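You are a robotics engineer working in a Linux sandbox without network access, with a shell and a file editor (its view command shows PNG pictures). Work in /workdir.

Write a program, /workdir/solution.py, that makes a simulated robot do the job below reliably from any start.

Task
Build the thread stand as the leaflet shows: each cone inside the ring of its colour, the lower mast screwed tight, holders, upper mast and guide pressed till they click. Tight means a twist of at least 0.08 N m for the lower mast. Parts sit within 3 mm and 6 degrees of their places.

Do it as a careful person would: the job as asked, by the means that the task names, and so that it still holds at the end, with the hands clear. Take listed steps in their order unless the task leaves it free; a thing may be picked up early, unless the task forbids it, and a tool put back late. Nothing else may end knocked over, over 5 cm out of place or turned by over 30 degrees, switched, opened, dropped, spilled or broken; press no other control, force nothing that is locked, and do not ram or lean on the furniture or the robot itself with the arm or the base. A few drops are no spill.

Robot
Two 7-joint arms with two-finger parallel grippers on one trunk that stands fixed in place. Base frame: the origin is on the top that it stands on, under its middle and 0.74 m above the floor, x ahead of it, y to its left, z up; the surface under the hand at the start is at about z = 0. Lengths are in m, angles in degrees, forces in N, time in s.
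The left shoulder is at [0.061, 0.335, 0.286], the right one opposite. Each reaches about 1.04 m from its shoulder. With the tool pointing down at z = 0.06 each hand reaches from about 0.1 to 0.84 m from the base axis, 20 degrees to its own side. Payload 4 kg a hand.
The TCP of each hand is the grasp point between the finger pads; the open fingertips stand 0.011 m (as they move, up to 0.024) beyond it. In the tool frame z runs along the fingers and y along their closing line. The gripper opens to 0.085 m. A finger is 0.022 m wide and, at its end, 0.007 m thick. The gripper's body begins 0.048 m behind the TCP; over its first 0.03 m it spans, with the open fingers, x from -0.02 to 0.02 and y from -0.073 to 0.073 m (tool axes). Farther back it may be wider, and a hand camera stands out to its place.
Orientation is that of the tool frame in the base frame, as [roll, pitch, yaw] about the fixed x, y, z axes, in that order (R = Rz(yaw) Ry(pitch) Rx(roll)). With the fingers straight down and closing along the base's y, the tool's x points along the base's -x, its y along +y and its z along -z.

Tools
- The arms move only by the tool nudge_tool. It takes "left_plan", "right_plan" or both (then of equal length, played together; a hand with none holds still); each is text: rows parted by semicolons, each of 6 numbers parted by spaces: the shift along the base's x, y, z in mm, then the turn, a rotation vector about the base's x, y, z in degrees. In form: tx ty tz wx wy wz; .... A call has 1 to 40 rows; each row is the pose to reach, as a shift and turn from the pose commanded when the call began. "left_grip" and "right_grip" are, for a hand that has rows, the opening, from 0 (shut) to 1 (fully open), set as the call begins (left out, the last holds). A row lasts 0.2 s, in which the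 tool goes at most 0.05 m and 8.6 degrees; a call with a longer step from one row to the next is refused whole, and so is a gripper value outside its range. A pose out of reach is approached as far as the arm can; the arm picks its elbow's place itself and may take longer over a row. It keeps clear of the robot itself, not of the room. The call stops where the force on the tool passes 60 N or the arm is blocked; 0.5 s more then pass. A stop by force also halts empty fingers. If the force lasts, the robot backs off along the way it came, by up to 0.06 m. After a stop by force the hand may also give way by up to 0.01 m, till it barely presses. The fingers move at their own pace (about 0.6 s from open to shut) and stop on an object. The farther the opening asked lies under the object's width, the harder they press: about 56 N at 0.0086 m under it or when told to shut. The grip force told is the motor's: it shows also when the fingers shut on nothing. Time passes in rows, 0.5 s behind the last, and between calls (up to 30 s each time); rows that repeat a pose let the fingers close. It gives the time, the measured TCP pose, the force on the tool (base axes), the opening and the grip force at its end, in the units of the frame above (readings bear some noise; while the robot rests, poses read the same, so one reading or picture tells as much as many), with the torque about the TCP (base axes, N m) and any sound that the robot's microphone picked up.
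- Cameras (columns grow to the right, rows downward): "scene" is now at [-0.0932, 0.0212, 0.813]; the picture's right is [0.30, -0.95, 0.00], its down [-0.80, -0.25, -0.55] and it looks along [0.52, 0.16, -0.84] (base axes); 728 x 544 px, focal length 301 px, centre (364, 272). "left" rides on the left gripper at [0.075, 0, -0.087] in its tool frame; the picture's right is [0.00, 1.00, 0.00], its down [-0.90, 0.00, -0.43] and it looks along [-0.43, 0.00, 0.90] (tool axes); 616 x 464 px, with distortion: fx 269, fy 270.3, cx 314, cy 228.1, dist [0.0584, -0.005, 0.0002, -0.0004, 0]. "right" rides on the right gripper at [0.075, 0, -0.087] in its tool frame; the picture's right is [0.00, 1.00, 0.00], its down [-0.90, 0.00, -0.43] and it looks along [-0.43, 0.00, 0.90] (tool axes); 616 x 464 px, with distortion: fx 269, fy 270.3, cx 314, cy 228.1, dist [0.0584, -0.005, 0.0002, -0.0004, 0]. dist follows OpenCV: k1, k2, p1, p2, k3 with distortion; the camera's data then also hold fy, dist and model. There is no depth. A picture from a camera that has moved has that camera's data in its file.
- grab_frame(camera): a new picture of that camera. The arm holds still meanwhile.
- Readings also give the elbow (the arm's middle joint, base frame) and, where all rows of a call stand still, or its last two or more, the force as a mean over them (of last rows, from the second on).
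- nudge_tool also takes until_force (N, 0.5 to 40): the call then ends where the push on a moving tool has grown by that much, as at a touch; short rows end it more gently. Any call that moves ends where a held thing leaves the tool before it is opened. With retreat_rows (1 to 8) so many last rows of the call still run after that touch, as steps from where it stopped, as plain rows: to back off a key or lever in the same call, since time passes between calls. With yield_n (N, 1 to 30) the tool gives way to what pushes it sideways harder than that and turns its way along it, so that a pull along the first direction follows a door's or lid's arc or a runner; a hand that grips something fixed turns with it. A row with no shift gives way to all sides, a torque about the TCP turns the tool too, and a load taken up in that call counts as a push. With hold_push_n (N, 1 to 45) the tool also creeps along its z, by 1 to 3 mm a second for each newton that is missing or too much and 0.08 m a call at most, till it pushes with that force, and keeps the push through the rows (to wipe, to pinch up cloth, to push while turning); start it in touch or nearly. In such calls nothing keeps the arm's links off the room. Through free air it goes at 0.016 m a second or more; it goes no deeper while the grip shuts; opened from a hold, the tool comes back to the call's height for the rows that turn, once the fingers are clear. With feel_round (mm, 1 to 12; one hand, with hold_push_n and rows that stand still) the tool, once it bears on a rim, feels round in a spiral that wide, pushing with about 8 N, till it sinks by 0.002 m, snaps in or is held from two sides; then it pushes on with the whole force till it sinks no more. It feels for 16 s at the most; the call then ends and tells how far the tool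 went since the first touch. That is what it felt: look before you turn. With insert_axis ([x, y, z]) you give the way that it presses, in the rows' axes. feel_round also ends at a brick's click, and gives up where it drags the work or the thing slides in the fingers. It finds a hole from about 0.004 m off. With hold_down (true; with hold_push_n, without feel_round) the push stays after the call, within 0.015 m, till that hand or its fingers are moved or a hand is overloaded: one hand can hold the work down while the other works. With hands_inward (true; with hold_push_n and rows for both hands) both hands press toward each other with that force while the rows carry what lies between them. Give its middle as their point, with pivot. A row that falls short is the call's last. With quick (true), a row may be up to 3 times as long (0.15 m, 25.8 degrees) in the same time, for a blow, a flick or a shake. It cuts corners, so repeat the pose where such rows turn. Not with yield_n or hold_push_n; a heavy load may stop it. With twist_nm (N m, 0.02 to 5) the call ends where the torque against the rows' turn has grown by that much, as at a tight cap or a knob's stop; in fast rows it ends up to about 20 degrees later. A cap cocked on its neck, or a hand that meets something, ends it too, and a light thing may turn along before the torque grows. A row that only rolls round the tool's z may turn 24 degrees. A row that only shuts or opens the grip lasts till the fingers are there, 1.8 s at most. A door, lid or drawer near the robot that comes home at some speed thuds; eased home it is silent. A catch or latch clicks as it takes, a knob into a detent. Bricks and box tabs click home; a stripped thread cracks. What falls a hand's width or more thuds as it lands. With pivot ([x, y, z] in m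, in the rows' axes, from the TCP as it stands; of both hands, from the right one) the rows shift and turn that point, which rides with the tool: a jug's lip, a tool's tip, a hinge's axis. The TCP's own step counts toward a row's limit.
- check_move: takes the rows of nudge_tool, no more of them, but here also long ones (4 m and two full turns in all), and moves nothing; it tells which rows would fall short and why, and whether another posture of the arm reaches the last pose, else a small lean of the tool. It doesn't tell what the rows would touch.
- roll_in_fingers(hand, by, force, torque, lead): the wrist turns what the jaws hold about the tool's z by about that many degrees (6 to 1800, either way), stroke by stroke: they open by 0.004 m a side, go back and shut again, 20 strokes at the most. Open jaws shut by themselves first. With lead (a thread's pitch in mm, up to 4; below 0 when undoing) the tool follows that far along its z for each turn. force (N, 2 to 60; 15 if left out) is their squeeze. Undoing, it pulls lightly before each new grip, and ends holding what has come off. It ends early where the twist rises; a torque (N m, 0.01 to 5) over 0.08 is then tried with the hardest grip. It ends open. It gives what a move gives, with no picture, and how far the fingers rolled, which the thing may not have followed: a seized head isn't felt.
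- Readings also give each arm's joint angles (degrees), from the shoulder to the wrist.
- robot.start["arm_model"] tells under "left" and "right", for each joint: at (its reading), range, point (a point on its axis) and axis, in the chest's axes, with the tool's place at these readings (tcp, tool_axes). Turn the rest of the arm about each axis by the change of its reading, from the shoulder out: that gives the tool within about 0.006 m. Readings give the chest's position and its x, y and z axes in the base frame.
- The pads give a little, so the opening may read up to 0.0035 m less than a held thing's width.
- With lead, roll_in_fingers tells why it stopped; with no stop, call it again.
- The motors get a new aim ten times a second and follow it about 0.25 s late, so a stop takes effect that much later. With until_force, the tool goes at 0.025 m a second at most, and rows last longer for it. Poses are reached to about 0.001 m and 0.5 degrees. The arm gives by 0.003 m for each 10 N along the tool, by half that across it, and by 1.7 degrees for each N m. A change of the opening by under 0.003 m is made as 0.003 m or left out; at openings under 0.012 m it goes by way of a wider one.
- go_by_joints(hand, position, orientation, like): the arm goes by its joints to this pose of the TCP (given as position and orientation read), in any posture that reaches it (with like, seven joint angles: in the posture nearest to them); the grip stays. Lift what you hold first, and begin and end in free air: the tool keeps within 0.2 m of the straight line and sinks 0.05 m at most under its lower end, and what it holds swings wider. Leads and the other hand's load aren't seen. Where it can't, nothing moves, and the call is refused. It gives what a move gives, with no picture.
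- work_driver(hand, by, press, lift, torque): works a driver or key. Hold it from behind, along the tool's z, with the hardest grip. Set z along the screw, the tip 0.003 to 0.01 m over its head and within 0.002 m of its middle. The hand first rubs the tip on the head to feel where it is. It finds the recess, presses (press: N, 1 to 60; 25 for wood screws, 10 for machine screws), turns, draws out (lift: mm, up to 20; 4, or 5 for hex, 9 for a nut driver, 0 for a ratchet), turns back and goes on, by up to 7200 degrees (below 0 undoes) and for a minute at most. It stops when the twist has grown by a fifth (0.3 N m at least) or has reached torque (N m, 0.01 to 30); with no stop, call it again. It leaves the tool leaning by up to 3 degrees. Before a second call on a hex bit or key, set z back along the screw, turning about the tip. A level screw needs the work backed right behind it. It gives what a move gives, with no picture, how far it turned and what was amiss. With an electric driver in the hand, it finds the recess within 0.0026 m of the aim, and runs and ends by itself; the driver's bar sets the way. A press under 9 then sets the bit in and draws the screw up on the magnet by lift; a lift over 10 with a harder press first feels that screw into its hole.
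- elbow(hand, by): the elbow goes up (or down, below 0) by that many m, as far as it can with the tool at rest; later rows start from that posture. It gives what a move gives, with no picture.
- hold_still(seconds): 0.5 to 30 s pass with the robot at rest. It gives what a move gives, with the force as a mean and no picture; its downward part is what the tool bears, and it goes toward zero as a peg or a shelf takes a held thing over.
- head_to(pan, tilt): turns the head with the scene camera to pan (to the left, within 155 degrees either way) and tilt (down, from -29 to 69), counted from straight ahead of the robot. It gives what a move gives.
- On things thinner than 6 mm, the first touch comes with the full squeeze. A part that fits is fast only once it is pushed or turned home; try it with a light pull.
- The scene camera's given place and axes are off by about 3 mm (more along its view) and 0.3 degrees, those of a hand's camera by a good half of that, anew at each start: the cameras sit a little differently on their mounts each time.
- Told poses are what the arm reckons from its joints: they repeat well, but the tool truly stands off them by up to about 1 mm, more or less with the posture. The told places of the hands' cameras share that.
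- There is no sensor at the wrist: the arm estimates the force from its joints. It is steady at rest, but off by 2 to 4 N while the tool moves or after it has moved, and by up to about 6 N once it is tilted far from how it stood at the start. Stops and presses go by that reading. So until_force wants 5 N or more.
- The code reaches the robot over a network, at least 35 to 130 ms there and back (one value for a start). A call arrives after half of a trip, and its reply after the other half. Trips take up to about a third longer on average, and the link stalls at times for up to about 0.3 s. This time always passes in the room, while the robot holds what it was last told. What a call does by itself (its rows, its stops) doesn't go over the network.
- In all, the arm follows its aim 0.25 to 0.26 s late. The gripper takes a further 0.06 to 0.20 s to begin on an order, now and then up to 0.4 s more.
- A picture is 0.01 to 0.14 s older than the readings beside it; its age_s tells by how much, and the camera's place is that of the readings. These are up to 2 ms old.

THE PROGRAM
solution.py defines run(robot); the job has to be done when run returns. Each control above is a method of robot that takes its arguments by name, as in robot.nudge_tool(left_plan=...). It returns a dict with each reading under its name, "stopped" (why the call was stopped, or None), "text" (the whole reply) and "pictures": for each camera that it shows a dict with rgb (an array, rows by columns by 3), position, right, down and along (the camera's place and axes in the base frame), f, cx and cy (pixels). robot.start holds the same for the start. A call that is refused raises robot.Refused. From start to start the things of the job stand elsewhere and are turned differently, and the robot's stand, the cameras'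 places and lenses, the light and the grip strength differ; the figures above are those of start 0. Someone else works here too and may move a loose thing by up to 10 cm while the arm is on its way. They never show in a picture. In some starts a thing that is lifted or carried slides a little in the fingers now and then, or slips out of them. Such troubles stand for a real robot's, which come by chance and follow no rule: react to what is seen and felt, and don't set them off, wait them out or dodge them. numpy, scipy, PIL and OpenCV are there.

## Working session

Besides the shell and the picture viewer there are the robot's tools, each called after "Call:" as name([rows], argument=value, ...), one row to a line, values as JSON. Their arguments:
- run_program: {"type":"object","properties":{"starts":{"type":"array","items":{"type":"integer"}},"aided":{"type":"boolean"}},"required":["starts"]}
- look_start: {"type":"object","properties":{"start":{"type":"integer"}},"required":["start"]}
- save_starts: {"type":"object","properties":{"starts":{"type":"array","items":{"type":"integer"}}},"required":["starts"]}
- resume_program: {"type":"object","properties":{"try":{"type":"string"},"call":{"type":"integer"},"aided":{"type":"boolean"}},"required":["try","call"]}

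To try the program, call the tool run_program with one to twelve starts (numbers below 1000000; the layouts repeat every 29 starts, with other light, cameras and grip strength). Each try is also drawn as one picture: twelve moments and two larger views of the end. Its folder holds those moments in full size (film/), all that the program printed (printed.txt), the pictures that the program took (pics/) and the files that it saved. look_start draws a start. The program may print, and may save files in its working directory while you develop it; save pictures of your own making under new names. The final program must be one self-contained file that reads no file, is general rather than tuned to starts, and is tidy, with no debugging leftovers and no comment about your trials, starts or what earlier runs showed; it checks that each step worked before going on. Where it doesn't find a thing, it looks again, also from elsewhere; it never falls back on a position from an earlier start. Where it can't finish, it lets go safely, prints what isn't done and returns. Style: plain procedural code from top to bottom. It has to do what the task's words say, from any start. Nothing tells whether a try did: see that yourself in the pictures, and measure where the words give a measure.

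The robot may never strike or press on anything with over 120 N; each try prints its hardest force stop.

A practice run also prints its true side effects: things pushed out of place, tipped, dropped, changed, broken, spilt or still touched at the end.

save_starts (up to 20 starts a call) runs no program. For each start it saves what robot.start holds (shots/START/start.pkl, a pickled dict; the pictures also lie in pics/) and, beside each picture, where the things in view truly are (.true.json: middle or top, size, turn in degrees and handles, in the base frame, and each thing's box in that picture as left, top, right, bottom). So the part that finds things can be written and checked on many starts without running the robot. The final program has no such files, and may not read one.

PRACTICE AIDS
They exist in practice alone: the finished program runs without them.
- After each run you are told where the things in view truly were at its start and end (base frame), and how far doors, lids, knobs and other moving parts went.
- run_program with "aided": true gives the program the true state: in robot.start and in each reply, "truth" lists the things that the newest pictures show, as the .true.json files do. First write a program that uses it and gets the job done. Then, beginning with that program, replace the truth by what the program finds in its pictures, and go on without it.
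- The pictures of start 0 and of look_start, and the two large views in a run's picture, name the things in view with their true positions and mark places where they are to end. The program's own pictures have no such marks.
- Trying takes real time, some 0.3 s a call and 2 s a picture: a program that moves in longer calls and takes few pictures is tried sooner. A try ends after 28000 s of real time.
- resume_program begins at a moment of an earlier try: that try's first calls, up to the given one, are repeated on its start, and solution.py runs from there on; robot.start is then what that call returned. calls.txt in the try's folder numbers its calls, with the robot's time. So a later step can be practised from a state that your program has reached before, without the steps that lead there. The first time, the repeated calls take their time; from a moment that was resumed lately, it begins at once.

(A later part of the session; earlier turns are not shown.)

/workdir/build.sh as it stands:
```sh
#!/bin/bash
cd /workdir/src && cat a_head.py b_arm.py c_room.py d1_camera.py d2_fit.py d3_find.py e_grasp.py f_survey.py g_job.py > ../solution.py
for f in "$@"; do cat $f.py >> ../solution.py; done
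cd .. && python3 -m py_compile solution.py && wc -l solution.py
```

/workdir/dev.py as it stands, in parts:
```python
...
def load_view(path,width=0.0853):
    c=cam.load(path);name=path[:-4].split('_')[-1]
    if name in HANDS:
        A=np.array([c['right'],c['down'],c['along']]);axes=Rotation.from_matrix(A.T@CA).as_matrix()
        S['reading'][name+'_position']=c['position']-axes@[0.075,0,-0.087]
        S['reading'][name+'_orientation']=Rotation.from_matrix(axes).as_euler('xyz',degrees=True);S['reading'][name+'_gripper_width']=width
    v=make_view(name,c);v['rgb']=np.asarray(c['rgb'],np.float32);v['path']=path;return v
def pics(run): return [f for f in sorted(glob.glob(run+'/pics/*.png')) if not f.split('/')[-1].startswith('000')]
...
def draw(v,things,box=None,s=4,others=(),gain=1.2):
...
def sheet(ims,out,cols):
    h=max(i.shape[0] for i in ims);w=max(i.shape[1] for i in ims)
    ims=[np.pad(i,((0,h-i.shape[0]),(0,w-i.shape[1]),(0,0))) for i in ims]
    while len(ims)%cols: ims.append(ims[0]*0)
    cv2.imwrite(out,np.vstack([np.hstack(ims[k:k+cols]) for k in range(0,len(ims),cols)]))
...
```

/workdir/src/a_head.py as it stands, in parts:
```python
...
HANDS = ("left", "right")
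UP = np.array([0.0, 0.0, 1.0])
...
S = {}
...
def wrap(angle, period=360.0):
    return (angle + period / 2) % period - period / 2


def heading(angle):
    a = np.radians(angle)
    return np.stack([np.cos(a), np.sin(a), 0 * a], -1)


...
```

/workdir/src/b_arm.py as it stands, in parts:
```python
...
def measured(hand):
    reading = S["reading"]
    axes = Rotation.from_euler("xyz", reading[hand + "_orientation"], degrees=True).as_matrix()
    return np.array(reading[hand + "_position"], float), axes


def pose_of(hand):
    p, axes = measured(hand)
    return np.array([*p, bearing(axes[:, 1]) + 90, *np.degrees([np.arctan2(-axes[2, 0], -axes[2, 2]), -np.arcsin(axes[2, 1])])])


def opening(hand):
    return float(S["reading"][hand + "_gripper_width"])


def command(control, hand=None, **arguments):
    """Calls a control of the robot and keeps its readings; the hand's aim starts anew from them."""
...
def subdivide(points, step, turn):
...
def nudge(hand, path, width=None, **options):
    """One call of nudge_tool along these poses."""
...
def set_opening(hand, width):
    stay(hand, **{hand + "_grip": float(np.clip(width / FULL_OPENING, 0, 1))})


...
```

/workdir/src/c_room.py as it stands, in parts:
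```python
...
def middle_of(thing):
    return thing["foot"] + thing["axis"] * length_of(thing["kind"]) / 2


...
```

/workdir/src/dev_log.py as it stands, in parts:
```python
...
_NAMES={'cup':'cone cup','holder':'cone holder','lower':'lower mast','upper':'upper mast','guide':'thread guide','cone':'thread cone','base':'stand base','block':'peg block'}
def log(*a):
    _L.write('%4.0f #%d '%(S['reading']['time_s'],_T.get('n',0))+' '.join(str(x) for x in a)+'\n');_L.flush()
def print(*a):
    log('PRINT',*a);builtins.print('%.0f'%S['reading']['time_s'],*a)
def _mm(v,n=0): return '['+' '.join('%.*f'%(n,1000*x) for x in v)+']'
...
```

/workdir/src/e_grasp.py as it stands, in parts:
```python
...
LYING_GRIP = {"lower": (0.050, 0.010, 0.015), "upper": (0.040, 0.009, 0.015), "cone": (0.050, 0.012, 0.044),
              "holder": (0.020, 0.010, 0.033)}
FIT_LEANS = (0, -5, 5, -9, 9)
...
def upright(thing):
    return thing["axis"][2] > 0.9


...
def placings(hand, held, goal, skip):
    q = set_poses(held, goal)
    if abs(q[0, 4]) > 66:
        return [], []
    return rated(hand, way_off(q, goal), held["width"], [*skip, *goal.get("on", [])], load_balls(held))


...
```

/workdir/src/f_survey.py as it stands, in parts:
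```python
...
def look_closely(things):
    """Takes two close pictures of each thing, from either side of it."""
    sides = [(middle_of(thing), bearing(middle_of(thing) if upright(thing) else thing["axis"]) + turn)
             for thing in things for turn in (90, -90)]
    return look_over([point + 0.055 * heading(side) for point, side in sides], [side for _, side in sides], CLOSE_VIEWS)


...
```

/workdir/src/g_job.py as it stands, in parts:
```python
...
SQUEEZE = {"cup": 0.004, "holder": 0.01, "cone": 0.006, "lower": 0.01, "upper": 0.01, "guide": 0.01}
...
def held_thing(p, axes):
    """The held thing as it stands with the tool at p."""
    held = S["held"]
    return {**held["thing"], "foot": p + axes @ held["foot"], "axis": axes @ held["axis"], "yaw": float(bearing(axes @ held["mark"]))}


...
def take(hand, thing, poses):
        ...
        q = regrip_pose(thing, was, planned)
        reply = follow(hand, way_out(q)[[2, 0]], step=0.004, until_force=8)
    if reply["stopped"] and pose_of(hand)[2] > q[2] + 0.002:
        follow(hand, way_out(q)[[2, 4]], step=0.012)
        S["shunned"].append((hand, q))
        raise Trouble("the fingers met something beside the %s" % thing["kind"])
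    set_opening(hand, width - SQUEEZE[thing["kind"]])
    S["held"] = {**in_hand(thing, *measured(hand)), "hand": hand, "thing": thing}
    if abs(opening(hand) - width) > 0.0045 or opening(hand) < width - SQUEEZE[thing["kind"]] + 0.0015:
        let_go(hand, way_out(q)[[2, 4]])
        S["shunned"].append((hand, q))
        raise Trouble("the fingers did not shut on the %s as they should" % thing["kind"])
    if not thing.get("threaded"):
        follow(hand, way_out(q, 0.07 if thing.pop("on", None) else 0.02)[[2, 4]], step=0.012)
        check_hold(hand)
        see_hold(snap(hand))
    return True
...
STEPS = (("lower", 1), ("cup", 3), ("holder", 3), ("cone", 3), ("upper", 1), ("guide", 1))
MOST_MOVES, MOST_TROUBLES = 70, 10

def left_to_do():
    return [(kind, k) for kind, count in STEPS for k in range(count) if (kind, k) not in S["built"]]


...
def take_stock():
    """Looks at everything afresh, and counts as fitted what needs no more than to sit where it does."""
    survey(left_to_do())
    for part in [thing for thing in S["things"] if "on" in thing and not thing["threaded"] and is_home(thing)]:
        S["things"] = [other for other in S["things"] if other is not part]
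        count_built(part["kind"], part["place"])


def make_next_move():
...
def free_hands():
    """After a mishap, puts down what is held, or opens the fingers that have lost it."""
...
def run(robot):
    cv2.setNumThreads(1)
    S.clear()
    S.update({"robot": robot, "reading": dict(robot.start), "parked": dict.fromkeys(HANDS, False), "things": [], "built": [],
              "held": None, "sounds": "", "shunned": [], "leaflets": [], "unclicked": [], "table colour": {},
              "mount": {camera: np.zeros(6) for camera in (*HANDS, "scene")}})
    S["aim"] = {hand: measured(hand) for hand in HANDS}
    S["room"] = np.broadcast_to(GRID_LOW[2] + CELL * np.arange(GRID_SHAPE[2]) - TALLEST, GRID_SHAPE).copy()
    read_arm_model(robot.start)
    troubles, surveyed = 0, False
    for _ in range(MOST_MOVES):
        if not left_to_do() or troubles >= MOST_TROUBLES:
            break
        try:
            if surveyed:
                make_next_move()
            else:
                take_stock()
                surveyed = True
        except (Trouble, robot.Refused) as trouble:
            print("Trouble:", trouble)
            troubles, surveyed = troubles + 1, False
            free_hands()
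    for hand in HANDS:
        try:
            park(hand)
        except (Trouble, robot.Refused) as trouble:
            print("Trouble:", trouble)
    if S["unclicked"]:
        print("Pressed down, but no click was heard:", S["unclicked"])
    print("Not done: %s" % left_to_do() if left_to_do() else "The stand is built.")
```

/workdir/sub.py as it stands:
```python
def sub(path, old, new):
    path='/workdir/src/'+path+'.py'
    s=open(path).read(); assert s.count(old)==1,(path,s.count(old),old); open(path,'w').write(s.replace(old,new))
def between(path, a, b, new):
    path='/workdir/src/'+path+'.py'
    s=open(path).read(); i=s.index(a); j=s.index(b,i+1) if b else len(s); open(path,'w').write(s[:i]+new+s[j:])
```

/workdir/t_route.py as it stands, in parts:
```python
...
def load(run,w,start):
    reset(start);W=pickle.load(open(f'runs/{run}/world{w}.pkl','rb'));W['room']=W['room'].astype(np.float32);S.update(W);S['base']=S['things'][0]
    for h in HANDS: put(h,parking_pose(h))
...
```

Call:
run_program(starts=[6,8,9,11,12], aided=true)

```text
start 6: the program ran to its end; ended at 1756 s after 786 calls; force stops 0; side effects: none; picture: runs/018_start6/film.png
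truly, at the start (base frame, m): thread stand base middle [0.327, -0.097, 0.034], turned -92.0 degrees; cone cup middle [0.106, -0.027, 0.006], turned -62.0 degrees; red thread cone middle [0.199, -0.275, 0.05], turned 60.0 degrees; cone cup middle [0.312, 0.098, 0.006], turned -153.0 degrees; cone cup middle [0.429, 0.077, 0.006], turned -92.0 degrees; yellow thread cone middle [0.336, -0.406, 0.05], turned 106.0 degrees; cone holder middle [0.095, 0.179, 0.02], turned 114.0 degrees; cone holder middle [0.216, 0.1, 0.02], turned -118.0 degrees; cone holder middle [0.442, 0.205, 0.02], turned 97.0 degrees; lower mast middle [0.419, -0.349, 0.01], turned -42.0 degrees; upper mast middle [0.384, -0.32, 0.055], turned -91.0 degrees; thread guide middle [0.268, 0.363, 0.011], turned -151.0 degrees; thread stand leaflet middle [0.586, -0.187, 0.133], turned -91.0 degrees; music box leaflet middle [0.586, 0.265, 0.133], turned 90.0 degrees; peg block middle [0.385, -0.292, 0.011], turned -91.0 degrees
truly, at the end (base frame, m): thread stand base middle [0.327, -0.097, 0.034], turned -92.0 degrees; cone cup middle [0.36, -0.046, 0.022], turned -23.0 degrees; red thread cone middle [0.199, -0.275, 0.05], turned 60.0 degrees; cone cup middle [0.268, -0.095, 0.022], turned -163.0 degrees; blue thread cone middle [0.179, -0.448, 0.05], turned -67.0 degrees; cone cup middle [0.355, -0.151, 0.022], turned -66.0 degrees; yellow thread cone middle [0.131, -0.138, 0.05], turned -164.0 degrees; cone holder middle [0.356, -0.15, 0.04], turned 30.0 degrees; cone holder middle [0.268, -0.095, 0.04], turned -159.0 degrees; cone holder middle [0.208, 0.076, 0.018], turned -19.0 degrees; lower mast middle [0.327, -0.097, 0.066], turned -18.0 degrees; upper mast middle [0.411, -0.559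, 0.043], turned -51.0 degrees; thread guide middle [0.268, 0.363, 0.011], turned -151.0 degrees; small yellow t-shirt middle [0.176, -0.74, 0.034], its own corners (two of the hem, then the upper outer ends) [[0.08, -0.775, 0.007], [0.17, -0.781, 0.003], [0.245, -0.811, 0.002], [0.143, -0.645, 0.002]], the middle of its top edge [0.277, -0.703, 0.01], 23% lying open
586 Trouble: the right hand was stopped on its way: stopped in row 3 (right hand): the held thing left the tool; the commanded pose is now the measured one
714 Trouble: the fingers did not shut on the holder as they should
829 Trouble: the fingers did not shut on the holder as they should
981 Trouble: the fingers did not shut on the holder as they should
1114 Trouble: the fingers did not shut on the holder as they should
1229 Trouble: the fingers did not shut on the holder as they should
1408 Trouble: the fingers did not shut on the holder as they should
1520 Trouble: the holder is no longer where it was
1629 Trouble: the holder is no longer where it was
1745 Trouble: the fingers did not shut on the holder as they should
1756 Not done: [('holder', 2), ('cone', 0), ('cone', 1), ('cone', 2), ('upper', 0), ('guide', 0)]

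start 8: the program ran to its end; ended at 901 s after 461 calls; force stops 0; side effects: none; picture: runs/018_start8/film.png
truly, at the start (base frame, m): thread stand base middle [0.389, 0.247, 0.034], turned -135.0 degrees; cone cup middle [0.343, 0.545, 0.006], turned 28.0 degrees; red thread cone middle [0.159, 0.255, 0.05], turned 50.0 degrees; cone cup middle [0.532, 0.552, 0.006], turned -109.0 degrees; blue thread cone middle [0.214, 0.376, 0.05], turned -161.0 degrees; cone cup middle [0.575, 0.338, 0.006], turned -64.0 degrees; yellow thread cone middle [0.206, 0.038, 0.05], turned 15.0 degrees; cone holder middle [0.56, 0.459, 0.02], turned 108.0 degrees; cone holder middle [0.427, 0.42, 0.02], turned 66.0 degrees; cone holder middle [0.673, 0.396, 0.02], turned -148.0 degrees; lower mast middle [0.318, 0.127, 0.01], turned -35.0 degrees; upper mast middle [0.324, 0.017, 0.055], turned -129.0 degrees; thread guide middle [0.687, 0.665, 0.011], turned 68.0 degrees; thread stand leaflet middle [0.518, -0.04, 0.133], turned -145.0 degrees; peg block middle [0.341, 0.039, 0.011], turned -128.0 degrees; main shaft middle [0.288, -0.317, 0.06], turned 45.0 degrees
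truly, at the end (base frame, m): thread stand base middle [0.389, 0.247, 0.034], turned -135.0 degrees; cone cup middle [0.447, 0.263, 0.022], turned -33.0 degrees; red thread cone middle [0.346, 0.291, 0.07], turned 179.0 degrees; cone cup middle [0.347, 0.29, 0.022], turned -179.0 degrees; blue thread cone middle [0.373, 0.191, 0.07], turned 163.0 degrees; cone cup middle [0.374, 0.19, 0.022], turned -24.0 degrees; yellow thread cone middle [0.447, 0.264, 0.07], turned 65.0 degrees; cone holder middle [0.373, 0.19, 0.04], turned 110.0 degrees; cone holder middle [0.447, 0.263, 0.04], turned 170.0 degrees; lower mast middle [0.389, 0.247, 0.066], turned 25.0 degrees; upper mast middle [0.389, 0.247, 0.144], turned -92.0 degrees; thread guide middle [0.385, 0.233, 0.187], turned -15.0 degrees; flybar middle [0.112, -0.496, 0.009], turned 45.0 degrees; building stand middle [0.166, -0.576, 0.01], turned 45.0 degrees
183 Trouble: the left hand finds no way to carry the lower
901 The stand is built.

start 9: the program ran to its end; ended at 713 s after 349 calls; force stops 0; side effects: none; picture: runs/018_start9/film.png
truly, at the start (base frame, m): thread stand base middle [0.4, 0.15, 0.034], turned 180.0 degrees; cone cup middle [0.769, 0.212, 0.006], turned 168.0 degrees; red thread cone middle [0.113, 0.03, 0.05], turned -127.0 degrees; cone cup middle [0.596, 0.208, 0.006], turned 158.0 degrees; blue thread cone middle [0.175, 0.372, 0.05], turned -127.0 degrees; cone cup middle [0.564, 0.027, 0.006], turned -171.0 degrees; yellow thread cone middle [0.176, 0.152, 0.05], turned 57.0 degrees; cone holder middle [0.68, 0.11, 0.02], turned 164.0 degrees; cone holder middle [0.61, 0.327, 0.02], turned 57.0 degrees; cone holder middle [0.649, 0.041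, 0.02], turned 118.0 degrees; lower mast middle [0.335, 0.021, 0.01], turned 25.0 degrees; upper mast middle [0.196, 0.027, 0.055], turned 157.0 degrees; thread guide middle [0.812, 0.071, 0.011], turned 100.0 degrees; thread stand leaflet middle [0.29, -0.161, 0.133], turned 177.0 degrees; peg block middle [0.222, 0.016, 0.011], turned 157.0 degrees; new comb middle [0.405, -0.324, 0.016], turned 0.0 degrees
truly, at the end (base frame, m): thread stand base middle [0.401, 0.15, 0.034], turned 180.0 degrees; cone cup middle [0.453, 0.119, 0.022], turned -172.0 degrees; red thread cone middle [0.4, 0.21, 0.07], turned -106.0 degrees; cone cup middle [0.348, 0.121, 0.022], turned 159.0 degrees; blue thread cone middle [0.348, 0.121, 0.07], turned -40.0 degrees; cone cup middle [0.401, 0.21, 0.022], turned 159.0 degrees; yellow thread cone middle [0.452, 0.118, 0.07], turned -11.0 degrees; cone holder middle [0.453, 0.119, 0.04], turned 54.0 degrees; lower mast middle [0.401, 0.15, 0.066], turned -161.0 degrees; upper mast middle [0.401, 0.15, 0.144], turned 137.0 degrees; thread guide middle [0.414, 0.142, 0.187], turned 60.0 degrees; motor middle [-0.115, -0.31, 0.018], turned 0.0 degrees; receiver middle [-0.058, -0.305, 0.009], turned 0.0 degrees
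713 The stand is built.

start 11: the program ran to its end; ended at 1559 s after 732 calls; force stops 0; side effects: none; picture: runs/018_start11/film.png
truly, at the start (base frame, m): thread stand base middle [0.302, -0.133, 0.034], turned -88.0 degrees; cone cup middle [0.127, 0.137, 0.006], turned -170.0 degrees; red thread cone middle [0.412, -0.514, 0.05], turned 29.0 degrees; cone cup middle [0.289, 0.104, 0.006], turned -137.0 degrees; blue thread cone middle [0.222, -0.29, 0.05], turned -166.0 degrees; cone cup middle [0.404, 0.05, 0.006], turned 114.0 degrees; yellow thread cone middle [0.29, -0.383, 0.05], turned 101.0 degrees; cone holder middle [0.095, -0.018, 0.02], turned -145.0 degrees; cone holder middle [0.386, 0.192, 0.02], turned 87.0 degrees; cone holder middle [0.216, 0.019, 0.02], turned -94.0 degrees; lower mast middle [0.497, -0.393, 0.01], turned 145.0 degrees; upper mast middle [0.404, -0.405, 0.055], turned -74.0 degrees; thread guide middle [0.267, 0.237, 0.011], turned 0.0 degrees; thread stand leaflet middle [0.622, -0.234, 0.133], turned -88.0 degrees; music box leaflet middle [0.586, 0.215, 0.133], turned 90.0 degrees; peg block middle [0.396, -0.378, 0.011], turned -74.0 degrees
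truly, at the end (base frame, m): thread stand base middle [0.302, -0.134, 0.034], turned -88.0 degrees; cone cup middle [0.334, -0.184, 0.022], turned -160.0 degrees; red thread cone middle [0.242, -0.135, 0.07], turned 95.0 degrees; cone cup middle [0.33, -0.081, 0.022], turned -177.0 degrees; blue thread cone middle [0.335, -0.185, 0.07], turned -146.0 degrees; cone cup middle [0.241, -0.136, 0.022], turned 106.0 degrees; yellow thread cone middle [0.331, -0.081, 0.07], turned 121.0 degrees; cone holder middle [0.334, -0.184, 0.04], turned -30.0 degrees; lower mast middle [0.302, -0.134, 0.066], turned 114.0 degrees; upper mast middle [0.302, -0.134, 0.144], turned -106.0 degrees; thread guide middle [0.31, -0.146, 0.187], turned 33.0 degrees; small yellow t-shirt middle [0.176, -0.79, 0.034], its own corners (two of the hem, then the upper outer ends) [[0.08, -0.825, 0.007], [0.17, -0.831, 0.003], [0.245, -0.861, 0.002], [0.143, -0.695, 0.002]], the middle of its top edge [0.277, -0.753, 0.01], 23% lying open
117 Trouble: the lower is not between the fingers
441 Trouble: the left hand was stopped on its way: stopped in row 4 (left hand): the held thing left the tool; the commanded pose is now the measured one
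677 Trouble: the holder is not between the fingers
1143 Trouble: the right hand was stopped on its way: stopped in row 8 (right hand): the held thing left the tool; the commanded pose is now the measured one
1330 Trouble: the left hand was stopped on its way: stopped in row 1 (left hand): the held thing left the tool; the commanded pose is now the measured one
1559 The stand is built.

start 12: the program ran to its end; ended at 658 s after 329 calls; force stops 0; side effects: none; picture: runs/018_start12/film.png
truly, at the start (base frame, m): thread stand base middle [0.427, 0.222, 0.034], turned -132.0 degrees; cone cup middle [0.397, 0.471, 0.006], turned -127.0 degrees; red thread cone middle [0.261, 0.103, 0.05], turned 176.0 degrees; cone cup middle [0.498, 0.388, 0.006], turned -80.0 degrees; blue thread cone middle [0.165, 0.072, 0.05], turned -127.0 degrees; cone cup middle [0.577, 0.31, 0.006], turned -117.0 degrees; yellow thread cone middle [0.176, -0.059, 0.05], turned 172.0 degrees; cone holder middle [0.643, 0.418, 0.02], turned -15.0 degrees; cone holder middle [0.369, 0.576, 0.02], turned 148.0 degrees; cone holder middle [0.689, 0.342, 0.02], turned 17.0 degrees; lower mast middle [0.172, 0.206, 0.01], turned 66.0 degrees; upper mast middle [0.326, 0.012, 0.055], turned -127.0 degrees; thread guide middle [0.631, 0.644, 0.011], turned -162.0 degrees; thread stand leaflet middle [0.539, -0.053, 0.133], turned -141.0 degrees; peg block middle [0.343, 0.034, 0.011], turned -127.0 degrees; main shaft middle [0.289, -0.317, 0.06], turned 45.0 degrees
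truly, at the end (base frame, m): thread stand base middle [0.427, 0.222, 0.034], turned -132.0 degrees; cone cup middle [0.415, 0.163, 0.022], turned 123.0 degrees; red thread cone middle [0.383, 0.263, 0.07], turned -144.0 degrees; cone cup middle [0.484, 0.24, 0.022], turned -111.0 degrees; blue thread cone middle [0.416, 0.163, 0.07], turned -157.0 degrees; cone cup middle [0.382, 0.262, 0.022], turned -127.0 degrees; yellow thread cone middle [0.484, 0.239, 0.07], turned -128.0 degrees; cone holder middle [0.415, 0.163, 0.04], turned -139.0 degrees; lower mast middle [0.427, 0.222, 0.066], turned -134.0 degrees; upper mast middle [0.427, 0.222, 0.144], turned -96.0 degrees; thread guide middle [0.442, 0.227, 0.187], turned 109.0 degrees; flybar middle [0.112, -0.496, 0.009], turned 45.0 degrees; building stand middle [0.166, -0.576, 0.01], turned 45.0 degrees
658 The stand is built.
```

```bash
cd /workdir; awk '$1>=560' runs/018_start6/log.txt | grep -v "SEATED" | cut -c1-175 | head -34; echo == 8; grep -B6 -A2 "no way to" runs/018_start8/log.txt | cut -c1-170; grep -h WRIST runs/018*/log.txt | cut -c1-150 | head; grep -h "SURVEY" runs/018*/log.txt | awk '{print $5,$7}' | tr '\n' ';'
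```

```text
 564 #255   sink 24.4 off [0.2 0.4] lean 0.1
 566 #257    * nudge_tool None snap 
 569 #258   press 0.9 snap F29
 573 #262   stand True 0.95 d[-0.3 -0.3] -0.0 e[0.2 -0.7] y-0
 573 #262 PLAN holder 2 right [443 205 39](159 0 0) seat 
 577 #266   locate holder True 0.72 d[-0.9 -0.3 0.0] e[-0.3 -0.2 0.0] y-0
 579 #268   locate holder True 0.72 d[0.1 -0.1 0.1] e[-0.2 -0.2 0.1] y-0
 585 #272   hold 0.73 w36.5 F48 d[0.0 0.0] 0.0 e[0.3 -0.1 0.4] y-0
 585 #274    * nudge_tool stopped in row 3 (right hand): the held thing left the tool; the commanded pose is now the measured one  
 586 #274 PRINT Trouble: the right hand was stopped on its way: stopped in row 3 (right hand): the held thing left the tool; the commanded pose is now the measured one
 673 #315   close looks [('holder', 0.74, '[404 91 18]')] 2
 673 #315 SURVEY cpu 20 MB 516 7 of 7 leaflets 2 [('holder', 0.57, '[403 91 20]', 'lying')]
 673 #315 PLAN holder 2 right [414 104 28](50 -10 0) [193 70 19]lying cpu 3
 704 #323   locate holder True 0.63 d[0.2 0.7 -1.9] e[0.6 1.3 -2.8] y-14 tilt 100/97
 706 #325   locate holder True 0.48 d[0.2 -0.1 0.5] e[0.8 1.3 -2.1] y-13 tilt 99/97
 714 #329 PRINT Trouble: the fingers did not shut on the holder as they should
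 804 #370   close looks [('holder', 0.58, '[408 88 19]')] 2
 804 #370 SURVEY cpu 19 MB 516 7 of 7 leaflets 2 [('holder', 0.51, '[407 88 19]', 'lying')]
 804 #370 PLAN holder 2 left [418 101 27](50 -10 0) [193 70 19]lying cpu 3
 819 #374   locate holder True 0.56 d[0.4 -1.5 -0.6] e[0.9 -0.7 -3.7] y-8 tilt 102/97
 821 #376   locate holder True 0.51 d[-0.2 0.5 0.4] e[0.9 -0.4 -3.2] y-8 tilt 101/97
 829 #380 PRINT Trouble: the fingers did not shut on the holder as they should
 919 #421   close looks [('holder', 0.54, '[411 87 18]')] 2
 919 #421 SURVEY cpu 19 MB 516 7 of 7 leaflets 2 [('holder', 0.51, '[410 86 21]', 'lying')]
 919 #421 PLAN holder 2 left [422 101 30](231 0 0) [193 70 19]lying cpu 4
 934 #425   locate holder True 0.55 d[0.7 1.8 -1.1] e[-0.0 2.8 -2.3] y-5 tilt 101/97
 936 #427   locate holder True 0.44 d[0.4 0.3 -1.3] e[0.3 3.2 -3.4] y-4 tilt 100/97
 942 #431   hold 0.18 w36.5 F53 d[0.0 0.0] 0.0 e[0.5 2.3 -2.8] y-3 tilt 100/96
 944 #434   hold 0.28 w36.5 F53 d[0.0 0.0] 0.0 e[1.2 3.0 -3.5] y-1 tilt 98/93
 953 #439   locate holder True 0.49 d[-0.1 1.6 -2.0] e[2.2 3.1 -3.5] y-4 tilt 98/96
 953 #439 PLAN holder 2 right [215 84 26](30 45 0) [210 80 0] 
 971 #447   locate holder True 0.45 d[-3.4 -3.6 0.7] e[-0.9 -1.1 -2.7] y-6 tilt 98/96
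 974 #449   locate holder True 0.35 d[-0.6 0.0 -0.6] e[-1.4 -1.0 -2.7] y-6 tilt 96/96
 981 #453 PRINT Trouble: the fingers did not shut on the holder as they should
== 8
 160 #84   close looks [('block', 0.45, '[341 38 -0]')] 2
 160 #84 SURVEY cpu 34 MB 653 13 of 13 leaflets 1 [('lower', 0.57, '[366 134 13]', 'lying'), ('cone', 0.54, '[205 36 -0]', ''), ('block', 0.52, '[341 40 0]', ''), ('cone'
 160 #84 PLAN lower 0 left [312 126 31](-174 27 -8) [470 -270 0] 
 175 #88   locate lower True 0.61 d[-0.7 -0.5 1.4] e[-1.3 0.7 1.7] tilt 94/94
 177 #90   locate lower True 0.52 d[-0.1 0.0 -0.1] e[-1.5 0.8 1.6] tilt 94/94
 183 #94   hold 0.21 w14.7 F35 d[0.0 0.0] 0.0 e[-1.5 -0.5 1.5] tilt 93/94
 183 #94 PRINT Trouble: the left hand finds no way to carry the lower
 190 #97   hold 0.18 w14.7 F35 d[0.0 0.0] 0.0 e[-1.2 0.4 2.6] tilt 93/93
 199 #102   locate lower True 0.64 d[0.6 1.4 0.9] e[-0.2 1.6 0.1] tilt 93/93
17 458;16 458;9 458;50 613;17 613;12 613;17 458;27 516;20 516;19 516;19 516;20 516;18 516;20 516;20 516;20 516;18 516;34 653;20 654;19 458;
```

```bash
cd /workdir && grep -E -B2 -A6 "left the tool; the commanded pose is now the measured one $" runs/018_start11/log.txt | grep -vE "SEATED|Trouble|close looks" | cut -c1-150
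```

```text
(no output)
```

```bash
cd /workdir && grep -E "left the tool|SURVEY|PLAN|SEATED.* False" runs/018_start11/log.txt | grep -v Trouble | cut -c1-140 | grep -A3 -B1 "left the tool"; cat > /tmp/t.py <<'EOF'
import sys; sys.path.insert(0,'/workdir')
from t_route import *
run='018_start6';load(run,2,6)
calls=[l.split() for l in open(f'runs/{run}/calls.txt')]
g=[int(c[0]) for c in calls if len(c)>3 and c[3]=='grab_frame'];P=pics(f'runs/{run}')
t=[t for t in S['things'] if t['kind']=='holder' and not upright(t)][0];print(t)
ims=[]
for n,f in zip(g,P):
    if n in (312,315,323,325):
        v=load_view(f,0.05);ims.append(cv2.resize(draw(v,[t],s=4),(400,400)))
sheet(ims,'tmp/x.png',4)
EOF
python3 /tmp/t.py
```

```text
  94 #46 PLAN lower 0 right [499 -389 27](63 10 0) [425 -293 12]lying 
 115 #55    * nudge_tool stopped in row 5 (right hand): the held thing left the tool; the commanded pose is now the measured one  
 202 #95 SURVEY cpu 16 MB 458 13 of 13 leaflets 2 [('lower', 0.56, '[469 -430 12]', 'lying'), ('holder', 0.52, '[95 -19 0]', '')]
 202 #95 PLAN lower 0 right [496 -388 26](57 0 0) [435 -303 12]lying 
 234 #113 PLAN lower 0 right [453 -268 28](60 35 0) [460 -260 0] 
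--
 409 #153 PLAN cup 0 left [403 51 21](320 0 0) seat 
 440 #169    * nudge_tool stopped in row 4 (left hand): the held thing left the tool; the commanded pose is now the measured one  
 510 #203   SEATED cup 0 0.15 h4.2 t0 False truth e[-158.0 -183.7 15.9]
 510 #203 SURVEY cpu 9 MB 458 12 of 12 leaflets 2 [('holder', 0.54, '[95 -18 0]', '')]
 510 #203 PLAN cup 0 left [399 48 21](320 0 0) seat 
--
 665 #288 PLAN holder 2 right [216 19 39](86 0 0) seat 
 675 #297    * nudge_tool stopped in row 6 (right hand): the held thing left the tool; the commanded pose is now the measured one  
 748 #331   SEATED holder 1 0.07 h7.6 t0 False truth e[92.4 -47.8 -0.5] y-29
 765 #337   SEATED holder 1 0.07 h7.6 t0 False truth e[92.4 -47.8 -0.5] y-29
 865 #376 SURVEY cpu 50 MB 613 8 of 8 leaflets 2 [('block', 0.53, '[396 -374 -0]', ''), ('holder', 0.52, '[95 -18 -0]', '')]
--
1114 #510 PLAN upper 0 right [405 -401 86](350 0 0) seat 
1141 #526    * nudge_tool stopped in row 8 (right hand): the held thing left the tool; the commanded pose is now the measured one thud 
1264 #580 SURVEY cpu 17 MB 613 3 of 3 leaflets 2 [('block', 0.5, '[396 -375 0]', ''), ('upper', 0.61, '[461 -313 7]', 'lying')]
1264 #580 PLAN upper 0 left [441 -322 31](33 10 -15) [167 60 7]lying cpu 6
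1317 #602 PLAN upper 0 left [227 68 28](181 -35 0) [210 60 0] 
1329 #615    * nudge_tool stopped in row 1 (left hand): the held thing left the tool; the commanded pose is now the measured one  
1421 #658 SURVEY cpu 12 MB 613 3 of 3 leaflets 2 [('upper', 0.8, '[193 70 8]', 'lying')]
1421 #658 PLAN upper 0 right [239 72 28](2 35 0) [210 60 0] 
1455 #676 PLAN upper 0 left [210 61 74](300 0 0) seat 
{'kind': 'holder', 'yaw': 139.66093311630485, 'foot': array([0.4028, 0.0905, 0.0205]), 'axis': array([ 0.6352,  0.7476, -0.1939]), 'likeness': 0.5709767853797656}
```

View /workdir/tmp/x.png

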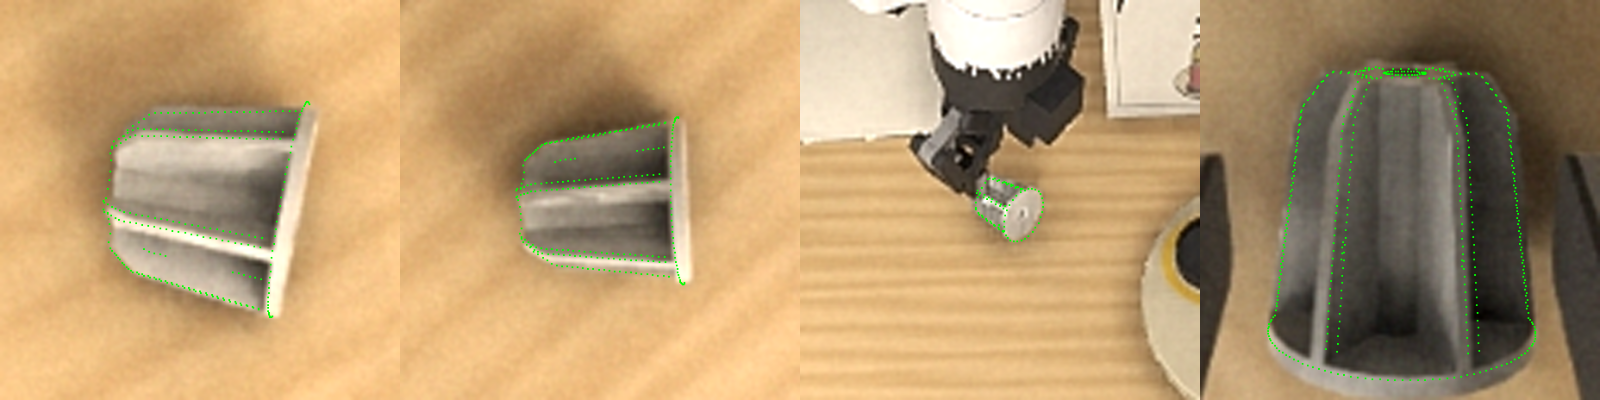

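```bash
cd /workdir && python3 - <<'EOF'
from sub import *
sub("e_grasp",'"holder": (0.020, 0.010, 0.033)}','"holder": (0.020, 0.010, 0.037)}')
sub("g_job",'abs(opening(hand) - width) > 0.0045 or','abs(opening(hand) - width) > 0.0065 or')
sub("e_grasp",'    if abs(q[0, 4]) > 66:','    if abs(q[0, 4]) > (71 if S["held"] else 66):')
sub("g_job",'MOST_MOVES, MOST_TROUBLES = 70, 10','MOST_MOVES, MOST_TROUBLES = 120, 7')
between("g_job","    troubles, surveyed = 0, False\n","    for hand in HANDS:\n        try:",'''    troubles, surveyed = [], False
    for _ in range(MOST_MOVES):
        if not left_to_do() or troubles.count(len(S["built"])) >= MOST_TROUBLES:
            break
        try:
            if surveyed:
                make_next_move()
            else:
                take_stock()
                surveyed = True
        except (Trouble, robot.Refused) as trouble:
            print("Trouble:", trouble)
            troubles.append(len(S["built"]))
            surveyed = False
            free_hands()
''')
EOF
cat > src/dev_drop.py <<'EOF'


MOST_TROUBLES=4
_D={'rng':np.random.default_rng(int(time.time()*1e3)%2**31),'carry':False,'dropped':[]}
_carry,_follow=carry,follow
def carry(hand,goal):
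    kind=S['held']['kind']
    _D['carry']=('entry' in goal) and kind in DROP_KINDS and len(S['built']) not in _D['dropped'] and _D['rng'].random()<0.75
    try: return _carry(hand,goal)
    finally: _D['carry']=False
def follow(hand,points,width=None,step=0.04,**o):
    if not _D['carry']: return _follow(hand,points,width,step,**o)
    _D['carry']=False;_D['dropped'].append(len(S['built']))
    here=pose_of(hand);here[3]=points[0][3]+wrap(here[3]-points[0][3])
    path=subdivide([here]+list(points),step,7.4)[1:]
    n=max(1,int(len(path)*_D['rng'].uniform(0.3,0.95)))
    _follow(hand,list(path[:n]));held=S['held'];f=held_thing(*measured(hand))['foot']
    nudge(hand,np.vstack([path[n:n+3],path[[min(n+2,len(path)-1)]*3]]),held['width']+0.008)
    command('hold_still',seconds=2);set_opening(hand,held['width']-SQUEEZE[held['kind']])
    log('DROP',held['kind'],_mm(f),'from base %.0f'%(1000*np.linalg.norm((f-S['base']['foot'])[:2])))
    _D['last']=held['thing']
    return {'stopped':'dropped on purpose'}
DROP_KINDS=('lower','cup','holder','cone','upper','guide')
_seen={}
_snap=snap
def snap(camera):
    v=_snap(camera)
    for x in _T['truth']:
        if 'size' in x: _seen[x.get('id',x['name'])]=x
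    _D.setdefault('truths',[]).append((_T['pics'],[x for x in _T['truth'] if 'size' in x],S['reading'].get(camera+'_gripper_width')))
    return v
_sv=survey
def survey(steps):
    k=len(_D.get('truths',[]));_sv(steps)
    allt=[x for _,l,_ in _D['truths'][k:] for x in l if any(n in x['name'] for n in _NAMES.values()) and 'base' not in x['name'] and 'block' not in x['name']]
    uniq=[]
    for x in allt[::-1]:
        if not any(x['name']==y['name'] and np.linalg.norm(np.array(x['centre'])-y['centre'])<0.004 for y in uniq): uniq.append(x)
    missed=[]
    for x in uniq:
        c=np.array(x['centre'])
        if 'guide' in x['name'] and x['tilt']<5: c=c-0.015*heading(x['yaw']-90)
        m=[t for t in S['things'] if _NAMES[t['kind']] in x['name'] and np.linalg.norm(middle_of(t)-c)<(0.02 if 'guide' in x['name'] else 0.006) and abs(np.degrees(np.arccos(np.clip(t['axis'][2],-1,1)))-x['tilt'])<10]
        if x['tilt']>3 and 'lower' not in x['name'] or not m:
            log('   TRUTH',x['name'],_mm(x['centre']),'tilt %.0f'%x['tilt'],'from base %.0f'%(1000*np.linalg.norm((c-S['base']['foot'])[:2])),'found' if m else 'MISSED')
        if not m: missed.append({'kind':'patch','foot':c,'axis':UP})
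    if missed and not _D.get('extra',0)>=len(S['built'])+1:
        _D['extra']=len(S['built'])+1;look_closely(missed[:2])
    pickle.dump(_D['truths'],open('truths.pkl','wb'));log('   pics',_D['truths'][k][0],_D['truths'][-1][0],'world',_T['w'])
EOF
./build.sh dev_log dev_drop; python3 -c "
import json,glob
print(json.load(open(sorted(glob.glob('/workdir/shots/3/pics/*scene.true.json'))[0]))[:3])" 2>&1 | cut -c1-900
```

```text
2091 solution.py
Traceback (most recent call last):
  File "<string>", line 3, in <module>
    print(json.load(open(sorted(glob.glob('/workdir/shots/3/pics/*scene.true.json'))[0]))[:3])
          ~~~~~~~~~~~~~~~~~~~~~~~~~~~~~~~~~~~~~~~~~~~~~~~~~~~~~~~~~~~~~~~~~~~~~~~~~~~~~~~^^^^
KeyError: slice(None, 3, None)
```

Call:
run_program(starts=[14,15,16,17,19], aided=true)

```text
start 14: the program ran to its end; ended at 3921 s after 2900 calls; force stops 0; side effects: none; picture: runs/019_start14/film.png
truly, at the start (base frame, m): thread stand base middle [0.306, -0.059, 0.034], turned -90.0 degrees; cone cup middle [0.161, 0.274, 0.006], turned -94.0 degrees; red thread cone middle [0.294, -0.284, 0.05], turned -46.0 degrees; cone cup middle [0.132, -0.003, 0.006], turned -123.0 degrees; blue thread cone middle [0.187, -0.211, 0.05], turned 98.0 degrees; cone cup middle [0.302, 0.117, 0.006], turned -52.0 degrees; yellow thread cone middle [0.18, -0.332, 0.05], turned -41.0 degrees; cone holder middle [0.405, 0.392, 0.02], turned 32.0 degrees; cone holder middle [0.421, 0.234, 0.02], turned -63.0 degrees; cone holder middle [0.083, 0.163, 0.02], turned -110.0 degrees; lower mast middle [0.445, -0.145, 0.01], turned -85.0 degrees; upper mast middle [0.395, -0.292, 0.055], turned -88.0 degrees; thread guide middle [0.279, 0.42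, 0.011], turned 48.0 degrees; thread stand leaflet middle [0.59, -0.129, 0.133], turned -90.0 degrees; music box leaflet middle [0.586, 0.315, 0.133], turned 90.0 degrees; peg block middle [0.394, -0.264, 0.011], turned -88.0 degrees
truly, at the end (base frame, m): thread stand base middle [0.308, -0.056, 0.034], turned -90.0 degrees; cone cup middle [0.297, -0.005, 0.022], turned -147.0 degrees; red thread cone middle [0.294, -0.284, 0.05], turned -46.0 degrees; cone cup middle [0.339, -0.107, 0.022], turned 28.0 degrees; blue thread cone middle [0.187, -0.211, 0.05], turned 98.0 degrees; cone cup middle [0.248, -0.056, 0.022], turned -82.0 degrees; yellow thread cone middle [0.18, -0.332, 0.05], turned -41.0 degrees; cone holder middle [0.338, -0.003, 0.048], turned -166.0 degrees; cone holder middle [0.305, 0.103, 0.018], turned 171.0 degrees; cone holder middle [0.248, -0.056, 0.04], turned -99.0 degrees; lower mast middle [0.308, -0.056, 0.066], turned 163.0 degrees; upper mast middle [0.395, -0.292, 0.055], turned -88.0 degrees; thread guide middle [0.279, 0.42, 0.011], turned 48.0 degrees; small yellow t-shirt middle [0.176, -0.69, 0.034], its own corners (two of the hem, then the upper outer ends) [[0.08, -0.725, 0.007], [0.17, -0.731, 0.003], [0.245, -0.761, 0.002], [0.143, -0.595, 0.002]], the middle of its top edge [0.277, -0.653, 0.01], 23% lying open
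202 Trouble: the left hand was stopped on its way: dropped on purpose
540 Trouble: the right hand was stopped on its way: dropped on purpose
814 Trouble: the right hand was stopped on its way: dropped on purpose
1030 Trouble: the right hand was stopped on its way: dropped on purpose
1218 Trouble: the left hand was stopped on its way: dropped on purpose
3921 Not done: [('holder', 1), ('holder', 2), ('cone', 0), ('cone', 1), ('cone', 2), ('upper', 0), ('guide', 0)]

start 15: the program ran to its end; ended at 792 s after 338 calls; force stops 0; side effects: none; picture: runs/019_start15/film.png
truly, at the start (base frame, m): thread stand base middle [0.401, 0.246, 0.034], turned -135.0 degrees; cone cup middle [0.174, 0.251, 0.006], turned 175.0 degrees; red thread cone middle [0.223, 0.134, 0.05], turned -157.0 degrees; cone cup middle [0.518, 0.366, 0.006], turned -129.0 degrees; blue thread cone middle [0.09, 0.114, 0.05], turned -125.0 degrees; cone cup middle [0.601, 0.276, 0.006], turned -128.0 degrees; yellow thread cone middle [0.169, 0.052, 0.05], turned -156.0 degrees; cone holder middle [0.432, 0.507, 0.02], turned 38.0 degrees; cone holder middle [0.619, 0.406, 0.02], turned -149.0 degrees; cone holder middle [0.641, 0.476, 0.02], turned -57.0 degrees; lower mast middle [0.433, 0.102, 0.01], turned 130.0 degrees; upper mast middle [0.314, 0.039, 0.055], turned -135.0 degrees; thread guide middle [0.611, 0.61, 0.011], turned -26.0 degrees; thread stand leaflet middle [0.535, -0.031, 0.133], turned -139.0 degrees; peg block middle [0.334, 0.059, 0.011], turned -135.0 degrees; main shaft middle [0.288, -0.317, 0.06], turned 45.0 degrees
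truly, at the end (base frame, m): thread stand base middle [0.401, 0.246, 0.034], turned -135.0 degrees; cone cup middle [0.284, 0.22, 0.017], turned -176.0 degrees; red thread cone middle [0.223, 0.134, 0.05], turned -157.0 degrees; cone cup middle [0.358, 0.288, 0.022], turned -150.0 degrees; blue thread cone middle [0.09, 0.114, 0.05], turned -125.0 degrees; cone cup middle [0.386, 0.188, 0.022], turned 162.0 degrees; yellow thread cone middle [0.169, 0.052, 0.05], turned -156.0 degrees; cone holder middle [0.432, 0.507, 0.02], turned 38.0 degrees; cone holder middle [0.619, 0.406, 0.02], turned -149.0 degrees; cone holder middle [0.641, 0.476, 0.02], turned -57.0 degrees; lower mast middle [0.401, 0.246, 0.066], turned -57.0 degrees; upper mast middle [0.314, 0.039, 0.055], turned -135.0 degrees; thread guide middle [0.611, 0.61, 0.011], turned -26.0 degrees; flybar middle [0.112, -0.496, 0.009], turned 45.0 degrees; building stand middle [0.166, -0.576, 0.01], turned 45.0 degrees
357 Trouble: the right hand was stopped on its way: dropped on purpose
511 Trouble: the cup is no longer where it was
605 Trouble: the cup is no longer where it was
692 Trouble: the cup is no longer where it was
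779 Trouble: the cup is no longer where it was
792 Not done: [('cup', 2), ('holder', 0), ('holder', 1), ('holder', 2), ('cone', 0), ('cone', 1), ('cone', 2), ('upper', 0), ('guide', 0)]

start 16: the program ran to its end; ended at 2142 s after 1005 calls; force stops 0; side effects: none; picture: runs/019_start16/film.png
truly, at the start (base frame, m): thread stand base middle [0.328, -0.141, 0.034], turned -88.0 degrees; cone cup middle [0.128, -0.023, 0.006], turned -118.0 degrees; red thread cone middle [0.395, -0.501, 0.05], turned -147.0 degrees; cone cup middle [0.256, 0.027, 0.006], turned -73.0 degrees; blue thread cone middle [0.213, -0.403, 0.05], turned -14.0 degrees; cone cup middle [0.432, 0.023, 0.006], turned 61.0 degrees; yellow thread cone middle [0.297, -0.471, 0.05], turned -59.0 degrees; cone holder middle [0.3, 0.239, 0.02], turned -139.0 degrees; cone holder middle [0.262, 0.111, 0.02], turned -118.0 degrees; cone holder middle [0.08, 0.061, 0.02], turned 45.0 degrees; lower mast middle [0.225, -0.301, 0.01], turned 132.0 degrees; upper mast middle [0.325, -0.395, 0.055], turned -96.0 degrees; thread guide middle [0.185, 0.233, 0.011], turned -104.0 degrees; thread stand leaflet middle [0.581, -0.261, 0.133], turned -97.0 degrees; music box leaflet middle [0.586, 0.215, 0.133], turned 90.0 degrees; peg block middle [0.328, -0.367, 0.011], turned -96.0 degrees
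truly, at the end (base frame, m): thread stand base middle [0.328, -0.141, 0.034], turned -88.0 degrees; cone cup middle [0.359, -0.192, 0.022], turned -9.0 degrees; red thread cone middle [0.395, -0.501, 0.05], turned -147.0 degrees; cone cup middle [0.313, -0.105, 0.03], turned -70.0 degrees; blue thread cone middle [0.213, -0.403, 0.05], turned -14.0 degrees; cone cup middle [0.269, -0.143, 0.022], turned 42.0 degrees; yellow thread cone middle [0.297, -0.471, 0.05], turned -59.0 degrees; cone holder middle [0.3, 0.239, 0.02], turned -139.0 degrees; cone holder middle [0.262, 0.111, 0.02], turned -118.0 degrees; cone holder middle [0.08, 0.061, 0.02], turned 45.0 degrees; lower mast middle [0.328, -0.141, 0.066], turned 44.0 degrees; upper mast middle [0.325, -0.395, 0.055], turned -96.0 degrees; thread guide middle [0.185, 0.233, 0.011], turned -104.0 degrees; small yellow t-shirt middle [0.176, -0.79, 0.034], its own corners (two of the hem, then the upper outer ends) [[0.08, -0.825, 0.007], [0.17, -0.831, 0.003], [0.245, -0.861, 0.002], [0.143, -0.695, 0.002]], the middle of its top edge [0.277, -0.753, 0.01], 23% lying open
152 Trouble: the left hand was stopped on its way: dropped on purpose
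674 Trouble: the right hand was stopped on its way: dropped on purpose
814 Trouble: the left hand was stopped on its way: dropped on purpose
1216 Trouble: no grip leaves room to move the cup
1588 Trouble: no grip leaves room to move the cup
1888 Trouble: no cup is to be seen
2129 Trouble: no grip leaves room to move the cup
2142 Not done: [('cup', 2), ('holder', 0), ('holder', 1), ('holder', 2), ('cone', 0), ('cone', 1), ('cone', 2), ('upper', 0), ('guide', 0)]

start 17: the program ran to its end; ended at 1563 s after 693 calls; force stops 0; side effects: none; picture: runs/019_start17/film.png
truly, at the start (base frame, m): thread stand base middle [0.211, 0.0, 0.034], turned -94.0 degrees; cone cup middle [0.068, 0.184, 0.006], turned -35.0 degrees; red thread cone middle [0.218, -0.191, 0.05], turned 70.0 degrees; cone cup middle [0.273, 0.178, 0.006], turned -88.0 degrees; blue thread cone middle [0.285, -0.297, 0.05], turned -102.0 degrees; cone cup middle [0.375, 0.366, 0.006], turned -26.0 degrees; yellow thread cone middle [0.013, -0.143, 0.05], turned 28.0 degrees; cone holder middle [0.275, 0.253, 0.02], turned 91.0 degrees; cone holder middle [0.358, 0.261, 0.02], turned 110.0 degrees; cone holder middle [0.182, 0.224, 0.02], turned 152.0 degrees; lower mast middle [0.371, -0.321, 0.01], turned -165.0 degrees; upper mast middle [0.378, -0.139, 0.055], turned -102.0 degrees; thread guide middle [0.233, 0.424, 0.011], turned 146.0 degrees; music box leaflet middle [0.536, 0.365, 0.133], turned 90.0 degrees; thread stand leaflet middle [0.553, -0.08, 0.133], turned -86.0 degrees; peg block middle [0.384, -0.112, 0.011], turned -102.0 degrees
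truly, at the end (base frame, m): thread stand base middle [0.211, 0.0, 0.034], turned -94.0 degrees; cone cup middle [0.068, 0.184, 0.006], turned -35.0 degrees; red thread cone middle [0.218, -0.191, 0.05], turned 70.0 degrees; cone cup middle [0.273, 0.178, 0.006], turned -88.0 degrees; blue thread cone middle [0.285, -0.297, 0.05], turned -102.0 degrees; cone cup middle [0.375, 0.366, 0.006], turned -26.0 degrees; yellow thread cone middle [0.08, -0.085, 0.05], turned 28.0 degrees; cone holder middle [0.275, 0.253, 0.02], turned 91.0 degrees; cone holder middle [0.358, 0.261, 0.02], turned 110.0 degrees; cone holder middle [0.182, 0.224, 0.02], turned 152.0 degrees; lower mast middle [0.215, -0.049, 0.026], turned -78.0 degrees; upper mast middle [0.378, -0.139, 0.055], turned -102.0 degrees; thread guide middle [0.233, 0.424, 0.011], turned 146.0 degrees; small yellow t-shirt middle [0.126, -0.64, 0.034], its own corners (two of the hem, then the upper outer ends) [[0.03, -0.675, 0.007], [0.12, -0.681, 0.003], [0.195, -0.711, 0.002], [0.093, -0.545, 0.002]], the middle of its top edge [0.227, -0.603, 0.01], 23% lying open
478 Trouble: the left hand was stopped on its way: dropped on purpose
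822 Trouble: no lower is to be seen
1163 Trouble: no lower is to be seen
1534 Trouble: no lower is to be seen
1563 Not done: [('lower', 0), ('cup', 0), ('cup', 1), ('cup', 2), ('holder', 0), ('holder', 1), ('holder', 2), ('cone', 0), ('cone', 1), ('cone', 2), ('upper', 0), ('guide', 0)]

start 19: the program ran to its end; ended at 971 s after 430 calls; force stops 0; side effects: none; picture: runs/019_start19/film.png
truly, at the start (base frame, m): thread stand base middle [0.35, 0.1, 0.034], turned 180.0 degrees; cone cup middle [0.703, 0.211, 0.006], turned 26.0 degrees; red thread cone middle [0.165, 0.296, 0.05], turned 129.0 degrees; cone cup middle [0.533, 0.306, 0.006], turned 147.0 degrees; blue thread cone middle [0.153, 0.143, 0.05], turned 137.0 degrees; cone cup middle [0.514, 0.013, 0.006], turned -92.0 degrees; yellow thread cone middle [0.032, 0.147, 0.05], turned 71.0 degrees; cone holder middle [0.623, 0.204, 0.02], turned -168.0 degrees; cone holder middle [0.667, 0.084, 0.02], turned 171.0 degrees; cone holder middle [0.502, 0.179, 0.02], turned 117.0 degrees; lower mast middle [0.274, 0.242, 0.01], turned 43.0 degrees; upper mast middle [0.134, 0.005, 0.055], turned -162.0 degrees; thread guide middle [0.827, 0.103, 0.011], turned -73.0 degrees; thread stand leaflet middle [0.259, -0.166, 0.133], turned -177.0 degrees; peg block middle [0.161, 0.014, 0.011], turned -162.0 degrees; music box leaflet middle [0.715, -0.187, 0.133], turned 0.0 degrees
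truly, at the end (base frame, m): thread stand base middle [0.35, 0.1, 0.034], turned 180.0 degrees; cone cup middle [0.703, 0.211, 0.006], turned 26.0 degrees; red thread cone middle [0.165, 0.296, 0.05], turned 129.0 degrees; cone cup middle [0.533, 0.306, 0.006], turned 147.0 degrees; blue thread cone middle [0.153, 0.143, 0.05], turned 137.0 degrees; cone cup middle [0.514, 0.013, 0.006], turned -92.0 degrees; yellow thread cone middle [0.032, 0.147, 0.05], turned 71.0 degrees; cone holder middle [0.623, 0.204, 0.02], turned -168.0 degrees; cone holder middle [0.667, 0.084, 0.02], turned 171.0 degrees; cone holder middle [0.502, 0.179, 0.02], turned 117.0 degrees; lower mast middle [0.402, 0.16, 0.066], turned -119.0 degrees; upper mast middle [0.134, 0.005, 0.055], turned -162.0 degrees; thread guide middle [0.827, 0.103, 0.011], turned -73.0 degrees; receiver middle [-0.108, -0.355, 0.009], turned 0.0 degrees; motor middle [-0.165, -0.36, 0.018], turned 0.0 degrees
169 Trouble: the left hand was stopped on its way: dropped on purpose
437 Trouble: no lower is to be seen
724 Trouble: no lower is to be seen
949 Trouble: no lower is to be seen
971 Not done: [('lower', 0), ('cup', 0), ('cup', 1), ('cup', 2), ('holder', 0), ('holder', 1), ('holder', 2), ('cone', 0), ('cone', 1), ('cone', 2), ('upper', 0), ('guide', 0)]
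```

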